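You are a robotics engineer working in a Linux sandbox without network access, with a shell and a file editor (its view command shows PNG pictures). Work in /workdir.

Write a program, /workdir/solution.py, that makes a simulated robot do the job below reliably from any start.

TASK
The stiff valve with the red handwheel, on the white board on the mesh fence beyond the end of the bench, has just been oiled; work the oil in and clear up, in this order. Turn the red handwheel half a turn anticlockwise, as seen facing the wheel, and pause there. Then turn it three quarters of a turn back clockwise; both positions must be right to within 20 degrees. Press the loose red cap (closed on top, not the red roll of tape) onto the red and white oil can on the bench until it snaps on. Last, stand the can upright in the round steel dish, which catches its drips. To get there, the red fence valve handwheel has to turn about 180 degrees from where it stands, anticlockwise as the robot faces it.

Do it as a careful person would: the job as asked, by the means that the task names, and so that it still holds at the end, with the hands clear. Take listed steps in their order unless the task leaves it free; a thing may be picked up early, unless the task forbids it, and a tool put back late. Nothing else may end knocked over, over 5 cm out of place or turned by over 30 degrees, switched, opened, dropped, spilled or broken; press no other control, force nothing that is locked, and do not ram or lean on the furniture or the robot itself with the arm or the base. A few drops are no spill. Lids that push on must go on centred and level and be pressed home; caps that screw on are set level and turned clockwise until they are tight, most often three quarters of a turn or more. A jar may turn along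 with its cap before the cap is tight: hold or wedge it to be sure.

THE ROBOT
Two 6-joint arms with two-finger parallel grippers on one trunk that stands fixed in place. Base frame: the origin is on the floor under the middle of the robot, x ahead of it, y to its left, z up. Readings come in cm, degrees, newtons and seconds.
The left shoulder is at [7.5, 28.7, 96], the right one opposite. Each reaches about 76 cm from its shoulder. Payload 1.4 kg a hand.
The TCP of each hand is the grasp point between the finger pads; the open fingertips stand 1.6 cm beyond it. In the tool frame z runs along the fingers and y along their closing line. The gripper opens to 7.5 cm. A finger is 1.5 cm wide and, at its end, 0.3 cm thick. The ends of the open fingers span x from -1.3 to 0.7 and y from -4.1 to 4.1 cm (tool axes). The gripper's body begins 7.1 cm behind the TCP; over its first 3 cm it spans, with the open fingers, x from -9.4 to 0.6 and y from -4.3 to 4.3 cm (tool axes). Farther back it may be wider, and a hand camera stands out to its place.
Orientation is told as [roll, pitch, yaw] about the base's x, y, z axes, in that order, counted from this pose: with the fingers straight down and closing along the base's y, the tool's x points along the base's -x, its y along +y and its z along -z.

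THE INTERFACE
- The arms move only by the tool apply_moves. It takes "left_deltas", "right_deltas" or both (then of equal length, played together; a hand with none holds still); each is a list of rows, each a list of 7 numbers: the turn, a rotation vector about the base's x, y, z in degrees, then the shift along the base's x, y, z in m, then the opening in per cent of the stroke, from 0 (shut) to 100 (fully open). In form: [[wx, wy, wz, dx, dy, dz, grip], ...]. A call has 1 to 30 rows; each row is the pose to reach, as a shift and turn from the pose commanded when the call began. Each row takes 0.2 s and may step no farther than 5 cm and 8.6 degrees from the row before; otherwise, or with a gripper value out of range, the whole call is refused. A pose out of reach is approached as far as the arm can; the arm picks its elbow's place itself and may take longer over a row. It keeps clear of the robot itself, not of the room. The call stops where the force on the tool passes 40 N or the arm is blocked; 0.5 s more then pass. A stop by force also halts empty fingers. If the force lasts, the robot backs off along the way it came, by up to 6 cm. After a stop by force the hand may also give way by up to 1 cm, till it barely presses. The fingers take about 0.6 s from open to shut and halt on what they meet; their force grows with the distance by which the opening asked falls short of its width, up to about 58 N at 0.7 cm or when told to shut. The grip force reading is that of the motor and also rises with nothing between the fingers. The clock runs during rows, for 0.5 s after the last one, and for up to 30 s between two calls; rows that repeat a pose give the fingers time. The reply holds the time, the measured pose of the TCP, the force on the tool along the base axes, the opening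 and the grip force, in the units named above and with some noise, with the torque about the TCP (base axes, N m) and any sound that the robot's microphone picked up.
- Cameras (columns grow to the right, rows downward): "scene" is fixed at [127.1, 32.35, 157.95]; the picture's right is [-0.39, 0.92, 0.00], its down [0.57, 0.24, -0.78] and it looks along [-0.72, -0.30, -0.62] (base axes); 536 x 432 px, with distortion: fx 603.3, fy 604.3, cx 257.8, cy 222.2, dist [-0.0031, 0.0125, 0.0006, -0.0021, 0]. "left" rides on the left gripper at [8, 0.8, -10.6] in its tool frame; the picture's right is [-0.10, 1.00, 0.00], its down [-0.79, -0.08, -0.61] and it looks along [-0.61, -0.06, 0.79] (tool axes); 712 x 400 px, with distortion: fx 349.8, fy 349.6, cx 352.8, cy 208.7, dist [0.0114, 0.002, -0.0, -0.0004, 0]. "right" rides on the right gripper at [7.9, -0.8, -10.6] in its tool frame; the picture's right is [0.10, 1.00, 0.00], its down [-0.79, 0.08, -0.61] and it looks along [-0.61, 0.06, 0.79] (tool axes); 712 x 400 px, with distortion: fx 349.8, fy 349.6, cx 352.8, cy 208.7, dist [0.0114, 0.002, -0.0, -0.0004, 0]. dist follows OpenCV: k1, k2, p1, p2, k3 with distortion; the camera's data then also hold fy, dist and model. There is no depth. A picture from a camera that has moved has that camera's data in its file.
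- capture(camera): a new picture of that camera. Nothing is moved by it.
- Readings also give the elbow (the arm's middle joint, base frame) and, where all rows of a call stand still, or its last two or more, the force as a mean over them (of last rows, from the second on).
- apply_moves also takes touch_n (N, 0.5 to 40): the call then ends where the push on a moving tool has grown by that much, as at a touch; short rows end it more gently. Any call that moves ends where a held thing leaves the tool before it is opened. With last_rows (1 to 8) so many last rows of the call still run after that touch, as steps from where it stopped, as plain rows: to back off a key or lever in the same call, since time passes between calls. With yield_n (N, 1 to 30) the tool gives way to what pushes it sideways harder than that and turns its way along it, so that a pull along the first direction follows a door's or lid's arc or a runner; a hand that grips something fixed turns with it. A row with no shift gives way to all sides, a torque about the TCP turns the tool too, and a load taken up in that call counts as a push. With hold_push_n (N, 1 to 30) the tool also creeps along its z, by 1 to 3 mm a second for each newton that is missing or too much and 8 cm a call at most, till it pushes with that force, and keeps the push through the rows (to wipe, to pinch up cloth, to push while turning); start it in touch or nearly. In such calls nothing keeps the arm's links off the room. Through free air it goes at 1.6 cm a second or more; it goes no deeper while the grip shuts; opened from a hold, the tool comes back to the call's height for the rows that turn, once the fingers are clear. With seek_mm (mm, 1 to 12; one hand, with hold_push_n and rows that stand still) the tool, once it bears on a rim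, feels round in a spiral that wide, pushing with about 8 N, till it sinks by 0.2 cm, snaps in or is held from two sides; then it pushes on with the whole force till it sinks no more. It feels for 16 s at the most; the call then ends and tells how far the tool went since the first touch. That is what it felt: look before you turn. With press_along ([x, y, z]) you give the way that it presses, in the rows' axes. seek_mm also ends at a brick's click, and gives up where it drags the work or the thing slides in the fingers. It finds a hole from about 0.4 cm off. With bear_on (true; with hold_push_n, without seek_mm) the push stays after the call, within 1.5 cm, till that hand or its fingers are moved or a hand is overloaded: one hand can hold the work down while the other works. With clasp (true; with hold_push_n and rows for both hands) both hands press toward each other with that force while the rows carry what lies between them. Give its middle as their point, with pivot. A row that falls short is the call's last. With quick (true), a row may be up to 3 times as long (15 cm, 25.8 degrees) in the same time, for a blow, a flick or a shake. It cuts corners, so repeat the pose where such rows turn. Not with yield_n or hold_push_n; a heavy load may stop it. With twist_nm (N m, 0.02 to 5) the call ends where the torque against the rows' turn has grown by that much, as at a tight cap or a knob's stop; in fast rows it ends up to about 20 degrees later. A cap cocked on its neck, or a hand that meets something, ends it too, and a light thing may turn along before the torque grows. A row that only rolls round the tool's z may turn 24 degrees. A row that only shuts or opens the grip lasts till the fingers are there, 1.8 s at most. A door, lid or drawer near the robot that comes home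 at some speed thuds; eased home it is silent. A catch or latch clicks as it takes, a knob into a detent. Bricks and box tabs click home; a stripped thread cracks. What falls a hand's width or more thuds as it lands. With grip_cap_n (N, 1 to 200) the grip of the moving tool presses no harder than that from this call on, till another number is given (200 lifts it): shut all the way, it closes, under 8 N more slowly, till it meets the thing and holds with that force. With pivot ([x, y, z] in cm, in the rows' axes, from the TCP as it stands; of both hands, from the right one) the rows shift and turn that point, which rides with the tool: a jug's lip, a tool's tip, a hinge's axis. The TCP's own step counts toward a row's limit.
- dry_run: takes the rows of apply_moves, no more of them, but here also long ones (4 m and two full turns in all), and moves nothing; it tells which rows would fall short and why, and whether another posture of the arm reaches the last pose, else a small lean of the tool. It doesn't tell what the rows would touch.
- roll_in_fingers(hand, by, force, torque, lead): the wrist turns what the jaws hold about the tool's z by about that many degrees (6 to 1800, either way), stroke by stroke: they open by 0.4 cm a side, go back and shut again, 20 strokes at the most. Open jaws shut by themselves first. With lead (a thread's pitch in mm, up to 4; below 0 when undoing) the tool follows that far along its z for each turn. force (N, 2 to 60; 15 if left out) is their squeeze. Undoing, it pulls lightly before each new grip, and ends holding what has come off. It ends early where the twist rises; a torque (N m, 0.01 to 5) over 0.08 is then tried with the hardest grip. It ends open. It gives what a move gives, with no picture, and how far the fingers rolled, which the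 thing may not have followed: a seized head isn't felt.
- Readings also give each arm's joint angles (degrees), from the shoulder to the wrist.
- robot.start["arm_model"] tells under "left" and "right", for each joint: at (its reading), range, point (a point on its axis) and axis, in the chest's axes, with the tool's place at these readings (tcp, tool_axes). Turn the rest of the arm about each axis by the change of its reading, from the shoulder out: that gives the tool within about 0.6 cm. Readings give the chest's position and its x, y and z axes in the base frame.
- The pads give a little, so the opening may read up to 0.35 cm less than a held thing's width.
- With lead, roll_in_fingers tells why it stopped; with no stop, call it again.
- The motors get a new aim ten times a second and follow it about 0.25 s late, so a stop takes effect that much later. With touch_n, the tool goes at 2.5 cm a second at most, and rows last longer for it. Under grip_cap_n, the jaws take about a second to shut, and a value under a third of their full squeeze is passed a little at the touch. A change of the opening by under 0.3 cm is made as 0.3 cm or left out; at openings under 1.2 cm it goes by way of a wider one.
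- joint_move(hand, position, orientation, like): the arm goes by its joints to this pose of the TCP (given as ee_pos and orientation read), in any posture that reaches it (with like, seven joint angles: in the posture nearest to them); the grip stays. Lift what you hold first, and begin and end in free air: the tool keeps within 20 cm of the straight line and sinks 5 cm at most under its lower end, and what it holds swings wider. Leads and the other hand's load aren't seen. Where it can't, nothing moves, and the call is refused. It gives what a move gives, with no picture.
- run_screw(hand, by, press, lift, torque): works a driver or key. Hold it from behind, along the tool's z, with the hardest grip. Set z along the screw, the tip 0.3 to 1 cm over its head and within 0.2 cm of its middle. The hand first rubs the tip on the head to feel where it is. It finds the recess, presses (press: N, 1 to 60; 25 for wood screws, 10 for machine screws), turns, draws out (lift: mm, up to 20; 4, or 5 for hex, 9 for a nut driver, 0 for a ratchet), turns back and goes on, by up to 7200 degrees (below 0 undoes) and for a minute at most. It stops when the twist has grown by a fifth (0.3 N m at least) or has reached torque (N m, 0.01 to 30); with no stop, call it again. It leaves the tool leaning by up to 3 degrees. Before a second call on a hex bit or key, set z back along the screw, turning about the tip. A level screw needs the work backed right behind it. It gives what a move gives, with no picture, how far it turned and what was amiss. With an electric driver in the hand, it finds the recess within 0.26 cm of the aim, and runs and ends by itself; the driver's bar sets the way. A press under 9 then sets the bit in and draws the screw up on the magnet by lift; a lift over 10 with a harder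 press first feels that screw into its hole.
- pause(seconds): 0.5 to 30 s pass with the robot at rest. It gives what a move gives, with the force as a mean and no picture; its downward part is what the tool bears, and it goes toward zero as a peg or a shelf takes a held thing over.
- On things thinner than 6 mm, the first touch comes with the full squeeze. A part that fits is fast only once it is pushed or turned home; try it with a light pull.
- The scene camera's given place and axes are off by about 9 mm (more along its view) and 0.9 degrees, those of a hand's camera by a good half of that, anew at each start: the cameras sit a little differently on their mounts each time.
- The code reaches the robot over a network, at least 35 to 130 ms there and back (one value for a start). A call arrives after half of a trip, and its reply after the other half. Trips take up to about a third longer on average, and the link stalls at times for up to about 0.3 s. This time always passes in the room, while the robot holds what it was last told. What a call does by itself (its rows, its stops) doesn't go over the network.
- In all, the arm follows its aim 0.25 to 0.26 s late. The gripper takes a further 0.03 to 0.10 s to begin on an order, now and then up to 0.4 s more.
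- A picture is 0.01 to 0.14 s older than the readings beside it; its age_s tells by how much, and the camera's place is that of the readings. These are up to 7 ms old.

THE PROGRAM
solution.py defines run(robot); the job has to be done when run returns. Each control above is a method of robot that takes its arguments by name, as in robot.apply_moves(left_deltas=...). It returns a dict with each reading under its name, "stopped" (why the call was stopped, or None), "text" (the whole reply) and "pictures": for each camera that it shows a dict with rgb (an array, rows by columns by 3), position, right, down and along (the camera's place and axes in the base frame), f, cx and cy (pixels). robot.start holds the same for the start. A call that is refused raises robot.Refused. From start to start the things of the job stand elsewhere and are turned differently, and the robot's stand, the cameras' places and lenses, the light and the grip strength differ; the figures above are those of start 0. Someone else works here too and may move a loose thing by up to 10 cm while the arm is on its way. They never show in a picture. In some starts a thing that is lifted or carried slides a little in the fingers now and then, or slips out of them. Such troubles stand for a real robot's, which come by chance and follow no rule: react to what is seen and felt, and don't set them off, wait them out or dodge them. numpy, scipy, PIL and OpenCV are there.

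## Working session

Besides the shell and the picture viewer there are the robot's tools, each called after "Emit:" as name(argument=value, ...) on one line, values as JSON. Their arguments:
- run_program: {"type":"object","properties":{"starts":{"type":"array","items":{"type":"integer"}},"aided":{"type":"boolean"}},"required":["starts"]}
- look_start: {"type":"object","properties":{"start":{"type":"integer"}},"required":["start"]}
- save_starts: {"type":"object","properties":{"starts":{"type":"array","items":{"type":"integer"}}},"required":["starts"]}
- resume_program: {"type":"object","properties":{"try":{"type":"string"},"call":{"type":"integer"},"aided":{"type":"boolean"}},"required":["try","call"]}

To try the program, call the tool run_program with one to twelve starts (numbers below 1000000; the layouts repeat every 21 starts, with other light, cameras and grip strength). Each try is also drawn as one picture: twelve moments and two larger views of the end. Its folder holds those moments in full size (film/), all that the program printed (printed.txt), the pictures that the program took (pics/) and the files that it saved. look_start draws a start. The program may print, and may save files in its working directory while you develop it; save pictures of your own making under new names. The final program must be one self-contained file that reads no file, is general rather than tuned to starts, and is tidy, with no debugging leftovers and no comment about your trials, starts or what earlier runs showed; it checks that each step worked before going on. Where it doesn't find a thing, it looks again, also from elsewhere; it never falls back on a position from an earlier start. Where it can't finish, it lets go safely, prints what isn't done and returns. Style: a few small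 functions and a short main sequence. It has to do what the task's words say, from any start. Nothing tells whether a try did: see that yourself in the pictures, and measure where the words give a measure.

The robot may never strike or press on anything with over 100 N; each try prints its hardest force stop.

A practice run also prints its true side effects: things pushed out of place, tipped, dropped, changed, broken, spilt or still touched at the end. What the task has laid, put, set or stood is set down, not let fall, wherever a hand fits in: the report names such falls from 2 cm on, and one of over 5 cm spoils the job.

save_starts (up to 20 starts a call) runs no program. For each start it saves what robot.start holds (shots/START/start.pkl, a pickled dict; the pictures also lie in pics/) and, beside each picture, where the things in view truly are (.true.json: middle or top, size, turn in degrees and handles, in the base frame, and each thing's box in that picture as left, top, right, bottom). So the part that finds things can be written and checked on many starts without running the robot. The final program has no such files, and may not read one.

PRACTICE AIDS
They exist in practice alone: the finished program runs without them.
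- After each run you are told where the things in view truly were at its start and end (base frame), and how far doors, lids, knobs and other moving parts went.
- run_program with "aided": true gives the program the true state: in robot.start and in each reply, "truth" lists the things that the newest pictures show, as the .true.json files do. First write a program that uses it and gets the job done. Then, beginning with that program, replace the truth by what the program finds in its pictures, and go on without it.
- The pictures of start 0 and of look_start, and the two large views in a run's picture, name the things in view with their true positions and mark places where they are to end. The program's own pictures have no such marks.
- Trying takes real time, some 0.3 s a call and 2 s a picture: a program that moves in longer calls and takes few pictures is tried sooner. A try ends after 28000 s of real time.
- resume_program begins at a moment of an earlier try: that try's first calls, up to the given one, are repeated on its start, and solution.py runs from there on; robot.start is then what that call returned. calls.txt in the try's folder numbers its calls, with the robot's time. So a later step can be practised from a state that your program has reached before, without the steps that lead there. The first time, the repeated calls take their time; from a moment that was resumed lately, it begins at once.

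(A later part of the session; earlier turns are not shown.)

View /workdir/runs/035_start125/film.png

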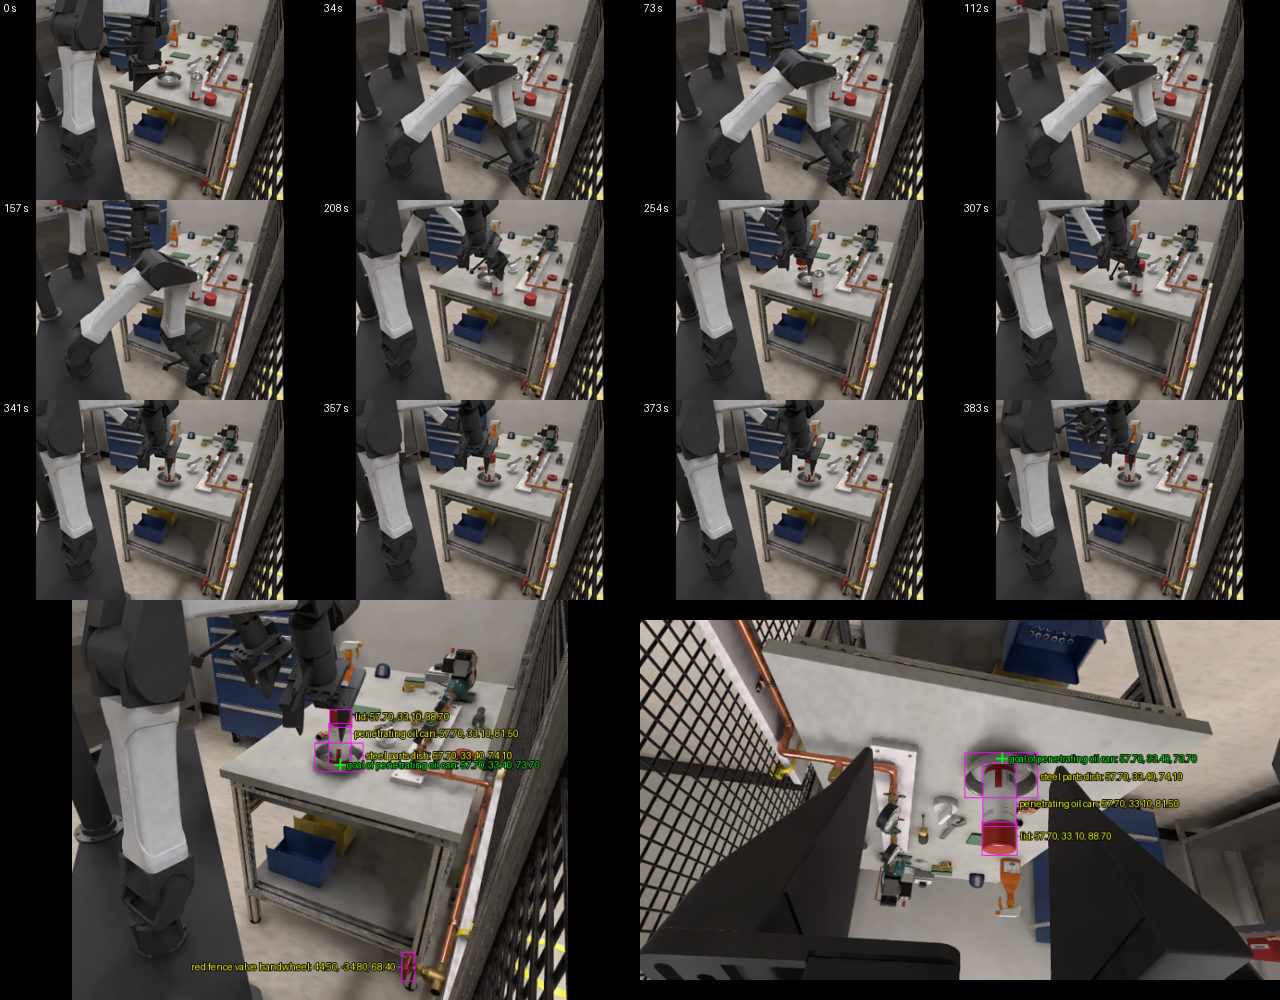

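Emit:
run_program(starts=[133,134,135,136,137,138,139,140,141,142,143,144], aided=false)

```text
start 133: the program ran to its end; ended at 284 s after 247 calls; force stops 0; side effects: none; picture: runs/036_start133/film.png
truly, at the start (base frame, cm): red fence valve handwheel middle [44.5, -27.8, 68.4], turned to 360.0 degrees (shut 0.0, open 1440.0); penetrating oil can middle [60.7, 22.6, 80.1], turned 130.0 degrees; steel parts dish middle [50.7, 36.3, 74.1], turned -117.0 degrees; red tie tab middle [56.1, -29.5, 76.9], turned to -0.0 degrees (shut 0.0, open 25.0)
truly, at the end (base frame, cm): red fence valve handwheel middle [44.5, -27.8, 68.4], turned to 269.2 degrees (shut 0.0, open 1440.0); penetrating oil can middle [50.5, 36.2, 81.5], turned 145.0 degrees; steel parts dish middle [50.7, 36.3, 74.1], turned -117.0 degrees; lid middle [50.5, 36.2, 88.7], turned 126.0 degrees; red tie tab middle [56.1, -29.5, 76.9], turned to -0.0 degrees (shut 0.0, open 25.0)
truly, parts that move: red fence valve handwheel turns from 0 (shut) to 1440 (open) degrees: 360 at the start, 269.2 to 540.2 on the way, 269.2 at the end; red tie tab turns from 0 (shut) to 25 (open) degrees: -0 at the start, -0 to -0 on the way, -0 at the end; yellow cable tie tail turns from 0 (shut) to 30 (open) degrees: -0 at the start, -0 to -0 on the way, -0 at the end; green bench valve handwheel turns from 0 (shut) to 1440 (open) degrees: 0 at the start, 0 to 0 on the way, 0 at the end; fittings drawer slides from 0 (shut) to 340 (open) mm: 0 at the start, 0 to 0 on the way, 0 at the end
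All done.

start 134: the program ran to its end; ended at 294 s after 245 calls; force stops 0; side effects: none; picture: runs/036_start134/film.png
truly, at the start (base frame, cm): red fence valve handwheel middle [44.5, -27.8, 68.4], turned to 360.0 degrees (shut 0.0, open 1440.0); penetrating oil can middle [63.3, 24.8, 80.1], turned -87.0 degrees; steel parts dish middle [57.1, 37.6, 74.1], turned -45.0 degrees; red tie tab middle [56.1, -29.5, 76.9], turned to -0.0 degrees (shut 0.0, open 25.0)
truly, at the end (base frame, cm): red fence valve handwheel middle [44.5, -27.8, 68.4], turned to 268.8 degrees (shut 0.0, open 1440.0); penetrating oil can middle [56.7, 37.2, 81.5], turned -73.0 degrees; steel parts dish middle [57.1, 37.6, 74.1], turned -45.0 degrees; lid middle [56.7, 37.2, 88.7], turned 148.0 degrees
truly, parts that move: red fence valve handwheel turns from 0 (shut) to 1440 (open) degrees: 360 at the start, 268.8 to 540.2 on the way, 268.8 at the end; red tie tab turns from 0 (shut) to 25 (open) degrees: -0 at the start, -0 to -0 on the way, -0 at the end; yellow cable tie tail turns from 0 (shut) to 30 (open) degrees: -0 at the start, -0 to -0 on the way, -0 at the end; green bench valve handwheel turns from 0 (shut) to 1440 (open) degrees: 0 at the start, 0 to 0 on the way, 0 at the end; fittings drawer slides from 0 (shut) to 340 (open) mm: 0 at the start, 0 to 0 on the way, 0 at the end
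All done.

start 135: the program ran to its end; ended at 258 s after 230 calls; force stops 0; side effects: none; picture: runs/036_start135/film.png
truly, at the start (base frame, cm): red fence valve handwheel middle [40.9, -38.4, 68.4], turned to 360.0 degrees (shut 0.0, open 1440.0); penetrating oil can middle [53.0, 16.8, 80.1], turned 142.0 degrees; steel parts dish middle [46.2, 30.4, 74.1], turned 36.0 degrees; red tie tab middle [52.5, -40.2, 76.9], turned to -0.0 degrees (shut 0.0, open 25.0)
truly, at the end (base frame, cm): red fence valve handwheel middle [40.9, -38.4, 68.4], turned to 266.1 degrees (shut 0.0, open 1440.0); penetrating oil can middle [46.6, 30.4, 81.5], turned 158.0 degrees; steel parts dish middle [46.2, 30.4, 74.1], turned 36.0 degrees; lid middle [46.6, 30.4, 88.7], turned 151.0 degrees
truly, parts that move: red fence valve handwheel turns from 0 (shut) to 1440 (open) degrees: 360 at the start, 266.1 to 543.4 on the way, 266.1 at the end; red tie tab turns from 0 (shut) to 25 (open) degrees: -0 at the start, -0 to -0 on the way, -0 at the end; yellow cable tie tail turns from 0 (shut) to 30 (open) degrees: -0 at the start, -0 to -0 on the way, -0 at the end; green bench valve handwheel turns from 0 (shut) to 1440 (open) degrees: 0 at the start, 0 to 0 on the way, 0 at the end
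All done.

start 136: the program ran to its end; ended at 276 s after 237 calls; force stops 0; side effects: none; picture: runs/036_start136/film.png
truly, at the start (base frame, cm): red fence valve handwheel middle [40.9, -31.3, 68.4], turned to 360.0 degrees (shut 0.0, open 1440.0); penetrating oil can middle [48.8, 20.8, 80.1], turned -46.0 degrees; steel parts dish middle [49.6, 41.6, 74.1], turned -78.0 degrees; lid middle [66.5, 8.5, 74.3], turned 135.0 degrees
truly, at the end (base frame, cm): red fence valve handwheel middle [40.9, -31.3, 68.4], turned to 267.4 degrees (shut 0.0, open 1440.0); penetrating oil can middle [49.8, 41.3, 81.5], turned -17.0 degrees; steel parts dish middle [49.6, 41.6, 74.1], turned -78.0 degrees; lid middle [49.8, 41.3, 88.7], turned 146.0 degrees
truly, parts that move: red fence valve handwheel turns from 0 (shut) to 1440 (open) degrees: 360 at the start, 267.4 to 542.2 on the way, 267.4 at the end; yellow cable tie tail turns from 0 (shut) to 30 (open) degrees: -0 at the start, -0 to -0 on the way, -0 at the end; red tie tab turns from 0 (shut) to 25 (open) degrees: -0 at the start, -0 to -0 on the way, -0 at the end; green bench valve handwheel turns from 0 (shut) to 1440 (open) degrees: 0 at the start, 0 to 0 on the way, 0 at the end; fittings drawer slides from 0 (shut) to 340 (open) mm: 0 at the start, 0 to 0 on the way, 0 at the end
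All done.

start 137: the program ran to its end; ended at 338 s after 297 calls; force stops 0; side effects: none; picture: runs/036_start137/film.png
truly, at the start (base frame, cm): red fence valve handwheel middle [44.5, -34.8, 68.4], turned to 360.0 degrees (shut 0.0, open 1440.0); penetrating oil can middle [64.4, 11.9, 80.1], turned 135.0 degrees; steel parts dish middle [54.6, 35.8, 74.1], turned -113.0 degrees; red tie tab middle [56.1, -36.6, 76.9], turned to -0.0 degrees (shut 0.0, open 25.0)
truly, at the end (base frame, cm): penetrating oil can middle [54.7, 35.1, 81.5], turned 159.0 degrees; steel parts dish middle [54.6, 35.8, 74.1], turned -113.0 degrees; lid middle [54.7, 35.1, 88.7], turned 152.0 degrees
truly, parts that move: red fence valve handwheel turns from 0 (shut) to 1440 (open) degrees: 360 at the start, 267.2 to 541.5 on the way, 267.2 at the end; red tie tab turns from 0 (shut) to 25 (open) degrees: -0 at the start, -0 to -0 on the way, -0 at the end; yellow cable tie tail turns from 0 (shut) to 30 (open) degrees: -0 at the start, -0 to -0 on the way, -0 at the end; green bench valve handwheel turns from 0 (shut) to 1440 (open) degrees: 0 at the start, 0 to 0 on the way, 0 at the end; fittings drawer slides from 0 (shut) to 340 (open) mm: 0 at the start, 0 to 0 on the way, 0 at the end
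All done.

start 138: the program ran to its end; ended at 365 s after 301 calls; force stops 0; side effects: none; picture: runs/036_start138/film.png
truly, at the start (base frame, cm): red fence valve handwheel middle [40.9, -38.4, 68.4], turned to 360.0 degrees (shut 0.0, open 1440.0); penetrating oil can middle [60.2, 13.1, 80.1], turned -5.0 degrees; steel parts dish middle [62.5, 32.0, 74.1], turned 121.0 degrees; red tie tab middle [52.5, -40.2, 76.9], turned to -0.0 degrees (shut 0.0, open 25.0)
truly, at the end (base frame, cm): red fence valve handwheel middle [40.9, -38.4, 68.4], turned to 268.5 degrees (shut 0.0, open 1440.0); penetrating oil can middle [62.1, 31.8, 81.5], turned 23.0 degrees; steel parts dish middle [62.5, 32.0, 74.1], turned 121.0 degrees; lid middle [62.1, 31.8, 88.7], turned 152.0 degrees
truly, parts that move: red fence valve handwheel turns from 0 (shut) to 1440 (open) degrees: 360 at the start, 268.5 to 540.7 on the way, 268.5 at the end; red tie tab turns from 0 (shut) to 25 (open) degrees: -0 at the start, -0 to -0 on the way, -0 at the end; yellow cable tie tail turns from 0 (shut) to 30 (open) degrees: -0 at the start, -0 to -0 on the way, -0 at the end; green bench valve handwheel turns from 0 (shut) to 1440 (open) degrees: 0 at the start, 0 to 0 on the way, 0 at the end; relief valve ring slides from 0 (shut) to 6 (open) mm: -0 at the start, -0 to -0 on the way, -0 at the end
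Setback in capping the can: stopped in row 1 (left hand): the held thing left the tool; the commanded pose is now the measured one.
All done.

start 139: the program ran to its end; ended at 271 s after 236 calls; force stops 0; side effects: none; picture: runs/036_start139/film.png
truly, at the start (base frame, cm): red fence valve handwheel middle [40.9, -38.4, 68.4], turned to 360.0 degrees (shut 0.0, open 1440.0); penetrating oil can middle [57.0, 19.2, 80.1], turned -151.0 degrees; steel parts dish middle [47.0, 32.2, 74.1], turned 61.0 degrees; red tie tab middle [52.5, -40.2, 76.9], turned to -0.0 degrees (shut 0.0, open 25.0)
truly, at the end (base frame, cm): red fence valve handwheel middle [40.9, -38.4, 68.4], turned to 268.5 degrees (shut 0.0, open 1440.0); penetrating oil can middle [47.4, 32.0, 81.5], turned -138.0 degrees; steel parts dish middle [47.0, 32.2, 74.1], turned 61.0 degrees; lid middle [47.4, 32.0, 88.7], turned 165.0 degrees
truly, parts that move: red fence valve handwheel turns from 0 (shut) to 1440 (open) degrees: 360 at the start, 268.5 to 541.6 on the way, 268.5 at the end; red tie tab turns from 0 (shut) to 25 (open) degrees: -0 at the start, -0 to -0 on the way, -0 at the end; yellow cable tie tail turns from 0 (shut) to 30 (open) degrees: -0 at the start, -0 to -0 on the way, -0 at the end; green bench valve handwheel turns from 0 (shut) to 1440 (open) degrees: 0 at the start, 0 to 0 on the way, 0 at the end
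Setback in standing the can in the dish: the can has slid in the fingers.
All done.

start 140: the program ran to its end; ended at 324 s after 289 calls; force stops 0; side effects: none; picture: runs/036_start140/film.png
truly, at the start (base frame, cm): red fence valve handwheel middle [40.9, -31.3, 68.4], turned to 360.0 degrees (shut 0.0, open 1440.0); penetrating oil can middle [61.2, 15.2, 80.1], turned 135.0 degrees; steel parts dish middle [50.3, 29.9, 74.1], turned -27.0 degrees; red tie tab middle [52.5, -33.1, 76.9], turned to -0.0 degrees (shut 0.0, open 25.0)
truly, at the end (base frame, cm): red fence valve handwheel middle [40.9, -31.3, 68.4], turned to 268.4 degrees (shut 0.0, open 1440.0); penetrating oil can middle [49.9, 29.9, 81.5], turned 150.0 degrees; steel parts dish middle [50.3, 29.9, 74.1], turned -27.0 degrees; lid middle [49.9, 29.9, 88.7], turned 153.0 degrees
truly, parts that move: red fence valve handwheel turns from 0 (shut) to 1440 (open) degrees: 360 at the start, 268.4 to 540.3 on the way, 268.4 at the end; red tie tab turns from 0 (shut) to 25 (open) degrees: -0 at the start, -0 to -0 on the way, -0 at the end; yellow cable tie tail turns from 0 (shut) to 30 (open) degrees: -0 at the start, -0 to -0 on the way, -0 at the end; green bench valve handwheel turns from 0 (shut) to 1440 (open) degrees: 0 at the start, 0 to 0 on the way, 0 at the end; fittings drawer slides from 0 (shut) to 340 (open) mm: 0 at the start, 0 to 0 on the way, 0 at the end; relief valve ring slides from 0 (shut) to 6 (open) mm: -0 at the start, -0 to -0 on the way, -0 at the end
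All done.

start 141: the program ran to its end; ended at 273 s after 243 calls; force stops 0; side effects: none; picture: runs/036_start141/film.png
truly, at the start (base frame, cm): red fence valve handwheel middle [44.5, -34.8, 68.4], turned to 360.0 degrees (shut 0.0, open 1440.0); penetrating oil can middle [57.6, 21.8, 80.1], turned -131.0 degrees; steel parts dish middle [62.7, 36.3, 74.1], turned -140.0 degrees; red tie tab middle [56.1, -36.6, 76.9], turned to -0.0 degrees (shut 0.0, open 25.0)
truly, at the end (base frame, cm): red fence valve handwheel middle [44.5, -34.8, 68.4], turned to 268.6 degrees (shut 0.0, open 1440.0); penetrating oil can middle [62.7, 36.3, 81.5], turned -112.0 degrees; steel parts dish middle [62.7, 36.3, 74.1], turned -140.0 degrees; lid middle [62.7, 36.3, 88.7], turned 166.0 degrees
truly, parts that move: red fence valve handwheel turns from 0 (shut) to 1440 (open) degrees: 360 at the start, 268.6 to 540 on the way, 268.6 at the end; red tie tab turns from 0 (shut) to 25 (open) degrees: -0 at the start, -0 to -0 on the way, -0 at the end; yellow cable tie tail turns from 0 (shut) to 30 (open) degrees: -0 at the start, -0 to -0 on the way, -0 at the end; green bench valve handwheel turns from 0 (shut) to 1440 (open) degrees: 0 at the start, 0 to 0 on the way, 0 at the end; fittings drawer slides from 0 (shut) to 340 (open) mm: 0 at the start, 0 to 0 on the way, 0 at the end
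All done.

start 142: the program ran to its end; ended at 339 s after 283 calls; force stops 0; side effects: none; picture: runs/036_start142/film.png
truly, at the start (base frame, cm): red fence valve handwheel middle [44.5, -34.8, 68.4], turned to 360.0 degrees (shut 0.0, open 1440.0); penetrating oil can middle [56.6, 13.6, 80.1], turned -127.0 degrees; steel parts dish middle [53.3, 34.4, 74.1], turned 135.0 degrees
truly, at the end (base frame, cm): red fence valve handwheel middle [44.5, -34.8, 68.4], turned to 268.4 degrees (shut 0.0, open 1440.0); penetrating oil can middle [53.5, 33.7, 81.5], turned -104.0 degrees; steel parts dish middle [53.3, 34.4, 74.1], turned 135.0 degrees; lid middle [53.5, 33.7, 88.7], turned 141.0 degrees
truly, parts that move: red fence valve handwheel turns from 0 (shut) to 1440 (open) degrees: 360 at the start, 268.4 to 540.6 on the way, 268.4 at the end; red tie tab turns from 0 (shut) to 25 (open) degrees: -0 at the start, -0 to -0 on the way, -0 at the end; yellow cable tie tail turns from 0 (shut) to 30 (open) degrees: -0 at the start, -0 to -0 on the way, -0 at the end; green bench valve handwheel turns from 0 (shut) to 1440 (open) degrees: 0 at the start, 0 to 0 on the way, 0 at the end; fittings drawer slides from 0 (shut) to 340 (open) mm: 0 at the start, 0 to 0 on the way, 0 at the end
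All done.

start 143: the program ran to its end; ended at 362 s after 299 calls; force stops 0; side effects: none; picture: runs/036_start143/film.png
truly, at the start (base frame, cm): red fence valve handwheel middle [48.0, -38.4, 68.4], turned to 360.0 degrees (shut 0.0, open 1440.0); penetrating oil can middle [65.3, 12.0, 80.1], turned -120.0 degrees; steel parts dish middle [51.7, 26.8, 74.1], turned 63.0 degrees; red tie tab middle [59.6, -40.2, 76.9], turned to -0.0 degrees (shut 0.0, open 25.0)
truly, at the end (base frame, cm): red fence valve handwheel middle [48.0, -38.4, 68.4], turned to 266.6 degrees (shut 0.0, open 1440.0); penetrating oil can middle [52.1, 26.1, 81.5], turned -107.0 degrees; steel parts dish middle [51.7, 26.8, 74.1], turned 63.0 degrees; lid middle [52.1, 26.1, 88.7], turned 152.0 degrees
truly, parts that move: red fence valve handwheel turns from 0 (shut) to 1440 (open) degrees: 360 at the start, 266.6 to 538.7 on the way, 266.6 at the end; red tie tab turns from 0 (shut) to 25 (open) degrees: -0 at the start, -0 to -0 on the way, -0 at the end; yellow cable tie tail turns from 0 (shut) to 30 (open) degrees: -0 at the start, -0 to -0 on the way, -0 at the end; green bench valve handwheel turns from 0 (shut) to 1440 (open) degrees: 0 at the start, 0 to 0 on the way, 0 at the end; fittings drawer slides from 0 (shut) to 340 (open) mm: 0 at the start, 0 to 0 on the way, 0 at the end
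All done.

start 144: the program ran to its end; ended at 327 s after 284 calls; force stops 0; side effects: none; picture: runs/036_start144/film.png
truly, at the start (base frame, cm): red fence valve handwheel middle [48.0, -38.4, 68.4], turned to 360.0 degrees (shut 0.0, open 1440.0); penetrating oil can middle [62.4, 16.1, 80.1], turned 161.0 degrees; steel parts dish middle [54.0, 31.7, 74.1], turned -2.0 degrees
truly, at the end (base frame, cm): red fence valve handwheel middle [48.0, -38.4, 68.4], turned to 269.3 degrees (shut 0.0, open 1440.0); penetrating oil can middle [54.2, 31.5, 81.5], turned 177.0 degrees; steel parts dish middle [54.0, 31.7, 74.1], turned -1.0 degrees; lid middle [54.2, 31.5, 88.7], turned 167.0 degrees
truly, parts that move: red fence valve handwheel turns from 0 (shut) to 1440 (open) degrees: 360 at the start, 269.3 to 539.5 on the way, 269.3 at the end; red tie tab turns from 0 (shut) to 25 (open) degrees: -0 at the start, -0 to -0 on the way, -0 at the end; yellow cable tie tail turns from 0 (shut) to 30 (open) degrees: -0 at the start, -0 to -0 on the way, -0 at the end; green bench valve handwheel turns from 0 (shut) to 1440 (open) degrees: 0 at the start, 0 to 0 on the way, 0 at the end; fittings drawer slides from 0 (shut) to 340 (open) mm: 0 at the start, 0 to 0 on the way, 0 at the end
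All done.
```

```bash
cd /workdir && ls runs/036_start138 runs/036_start138/film | head -40; grep -n -i "left the tool\|heard\|thud\|snap" runs/036_start138/calls.txt | cut -c1-260; echo ---; grep -n -i "left the tool\|heard\|thud\|snap" runs/036_start139/calls.txt | cut -c1-260; echo ---; n=$(grep -n "left the tool" runs/036_start138/calls.txt | head -1 | cut -d: -f1); [ -n "$n" ] && sed -n "$((n-8)),$((n+10))p" runs/036_start138/calls.txt | cut -c1-240; head -5 runs/036_start138/calls.txt | cut -c1-240; ls runs/036_start138/pics | grep png | tr '\n' ' '
```

```text
runs/036_start138:
calls.txt
film
film.png
pics
printed.txt
solution.py

runs/036_start138/film:
00_0s.png
01_24s.png
02_61s.png
03_86s.png
04_125s.png
05_163s.png
06_200s.png
07_237s.png
08_292s.png
09_320s.png
10_361s.png
11_365s.png
---
---
1 2.1 s apply_moves
2 2.2 s capture
3 4.0 s apply_moves
4 5.8 s apply_moves
5 5.9 s capture
000_left.png 000_right.png 000_scene.png 002_right.png 006_right.png 008_right.png 010_right.png 019_right.png 029_right.png 036_right.png 043_right.png 051_right.png 058_right.png 061_right.png 069_right.png 077_right.png 084_right.png 091_right.png 099_right.png 106_right.png 113_right.png 120_right.png 127_right.png 136_scene.png 137_left.png 138_right.png 141_scene.png 142_left.png 143_right.png 145_scene.png 146_left.png 147_right.png 149_left.png 167_scene.png 168_left.png 169_right.png 172_scene.png 173_left.png 174_right.png 176_scene.png 177_left.png 178_right.png 181_left.png 211_scene.png 212_left.png 213_right.png 216_scene.png 217_left.png 218_right.png 220_scene.png 221_left.png 222_right.png 225_left.png 231_left.png 234_scene.png 235_left.png 236_right.png 239_left.png 243_left.png 268_scene.png 269_left.png 270_right.png 273_scene.png 274_left.png 275_right.png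 277_scene.png 278_left.png 279_right.png 282_left.png 288_left.png 291_left.png 292_scene.png 293_left.png 294_right.png 297_left.png 298_scene.png 299_left.png 300_right.png 303_left.png 304_scene.png 305_left.png 306_right.png 309_left.png 326_scene.png 327_left.png 328_right.png 331_scene.png 332_left.png 333_right.png 
```

View /workdir/runs/036_start138/film.png

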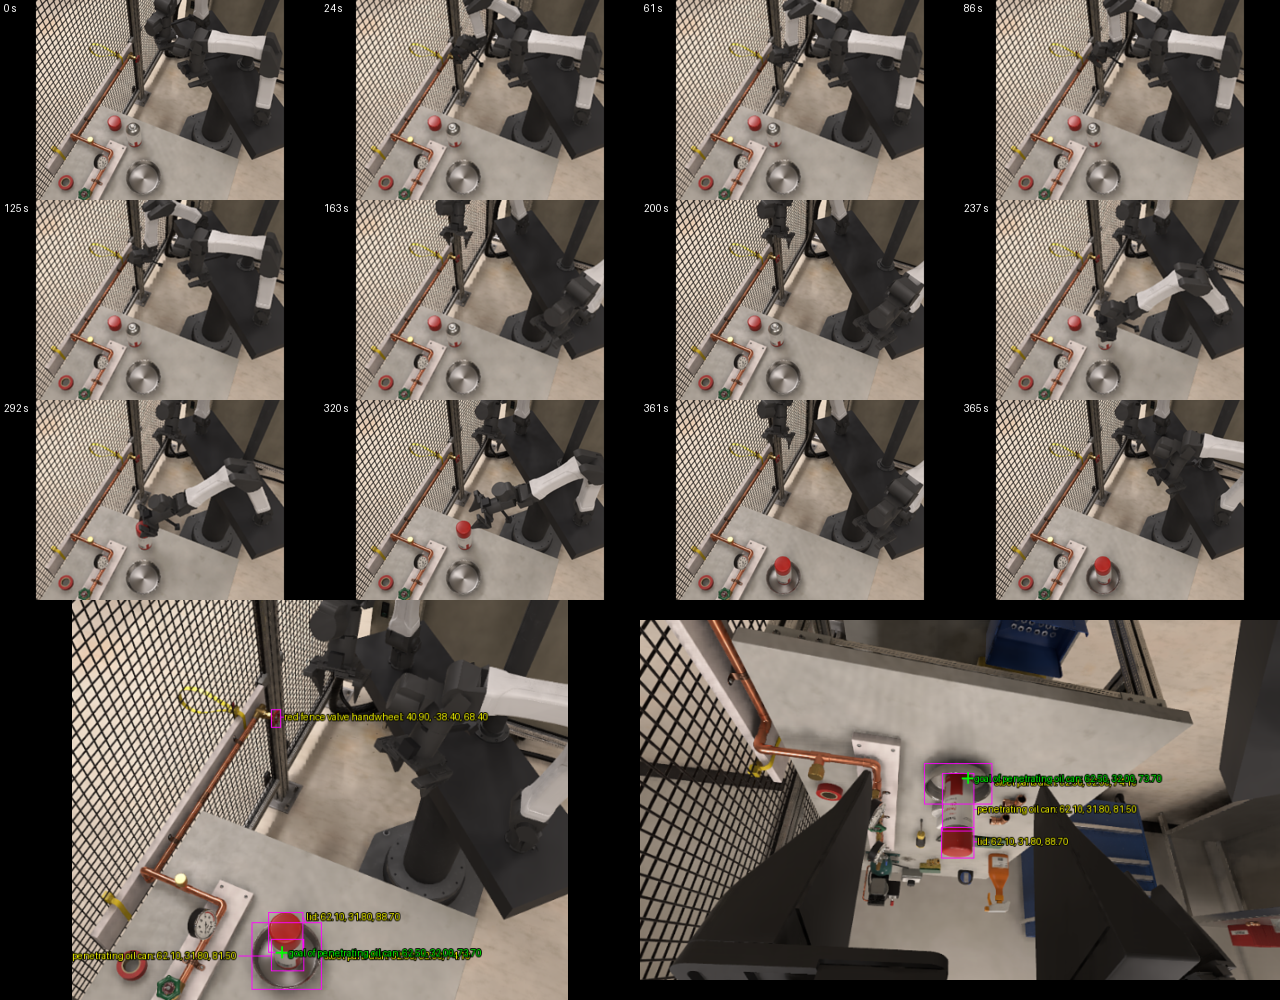

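```bash
cd /workdir && sed -n 128,175p runs/036_start138/calls.txt | tr '\n' ';'; python3 -c "
from PIL import Image
p='runs/036_start138/pics/'
ims=[Image.open(p+n).convert('RGB').resize((536,400)) for n in ('145_scene.png','149_left.png','167_scene.png','181_left.png')]
o=Image.new('RGB',(1072,800))
for i,m in enumerate(ims): o.paste(m,((i%2)*536,(i//2)*400))
o.save('/tmp/s138.png')"; cmp solution.py runs/036_start138/solution.py && echo same
```

```text
128 181.9 s apply_moves;129 182.7 s apply_moves;130 183.5 s apply_moves;131 184.3 s apply_moves;132 186.6 s apply_moves;133 188.0 s apply_moves;134 188.8 s apply_moves;135 190.4 s apply_moves;136 192.7 s apply_moves;137 194.3 s apply_moves;138 195.3 s apply_moves;139 198.7 s apply_moves;140 200.3 s apply_moves;141 200.4 s capture;142 200.6 s capture;143 200.7 s capture;144 203.0 s apply_moves;145 204.6 s apply_moves;146 204.7 s capture;147 204.8 s capture;148 205.0 s capture;149 212.5 s apply_moves;150 212.6 s capture;151 212.8 s capture;152 212.9 s capture;153 215.2 s apply_moves;154 216.0 s apply_moves;155 216.1 s capture;156 217.9 s apply_moves;157 218.7 s apply_moves;158 220.3 s apply_moves;159 221.2 s apply_moves;160 222.0 s apply_moves;161 224.4 s apply_moves;162 225.6 s apply_moves;163 226.4 s apply_moves;164 227.4 s apply_moves;165 228.5 s apply_moves;166 229.5 s apply_moves;167 230.3 s apply_moves;168 231.1 s apply_moves;169 231.9 s apply_moves;170 232.7 s apply_moves;171 233.5 s apply_moves;172 234.3 s apply_moves;173 235.2 s apply_moves;174 236.0 s apply_moves;175 236.8 s apply_moves;same
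```

View /tmp/s138.png

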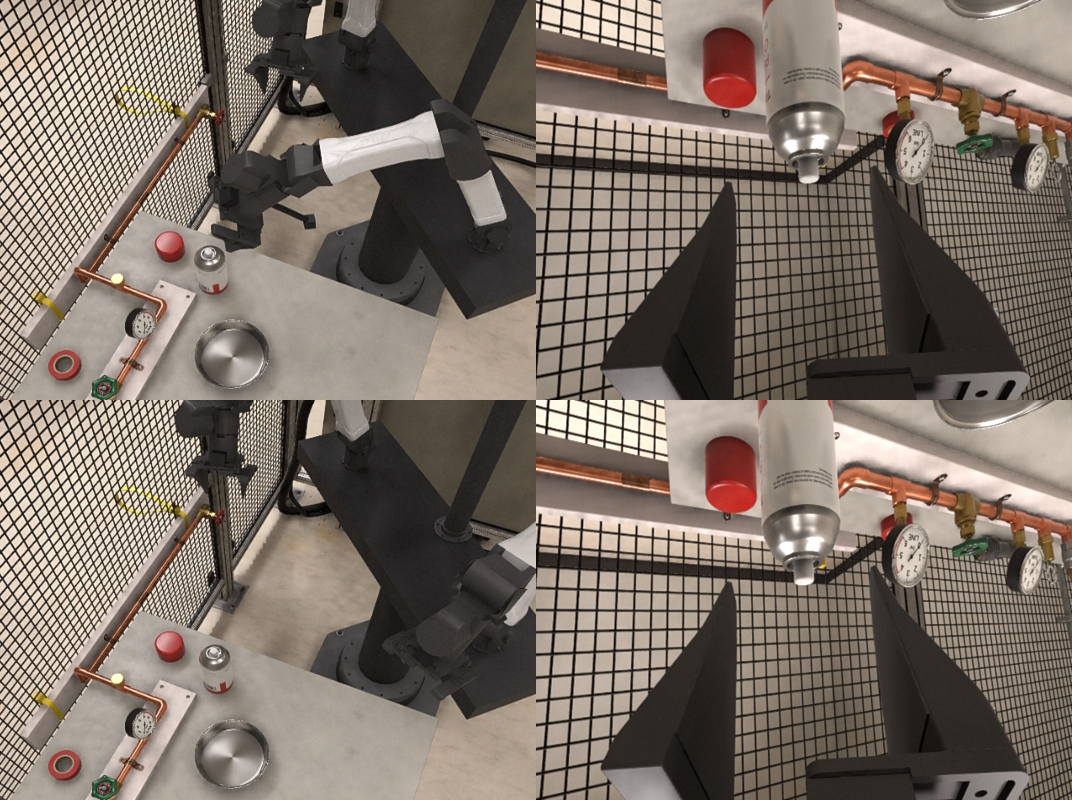

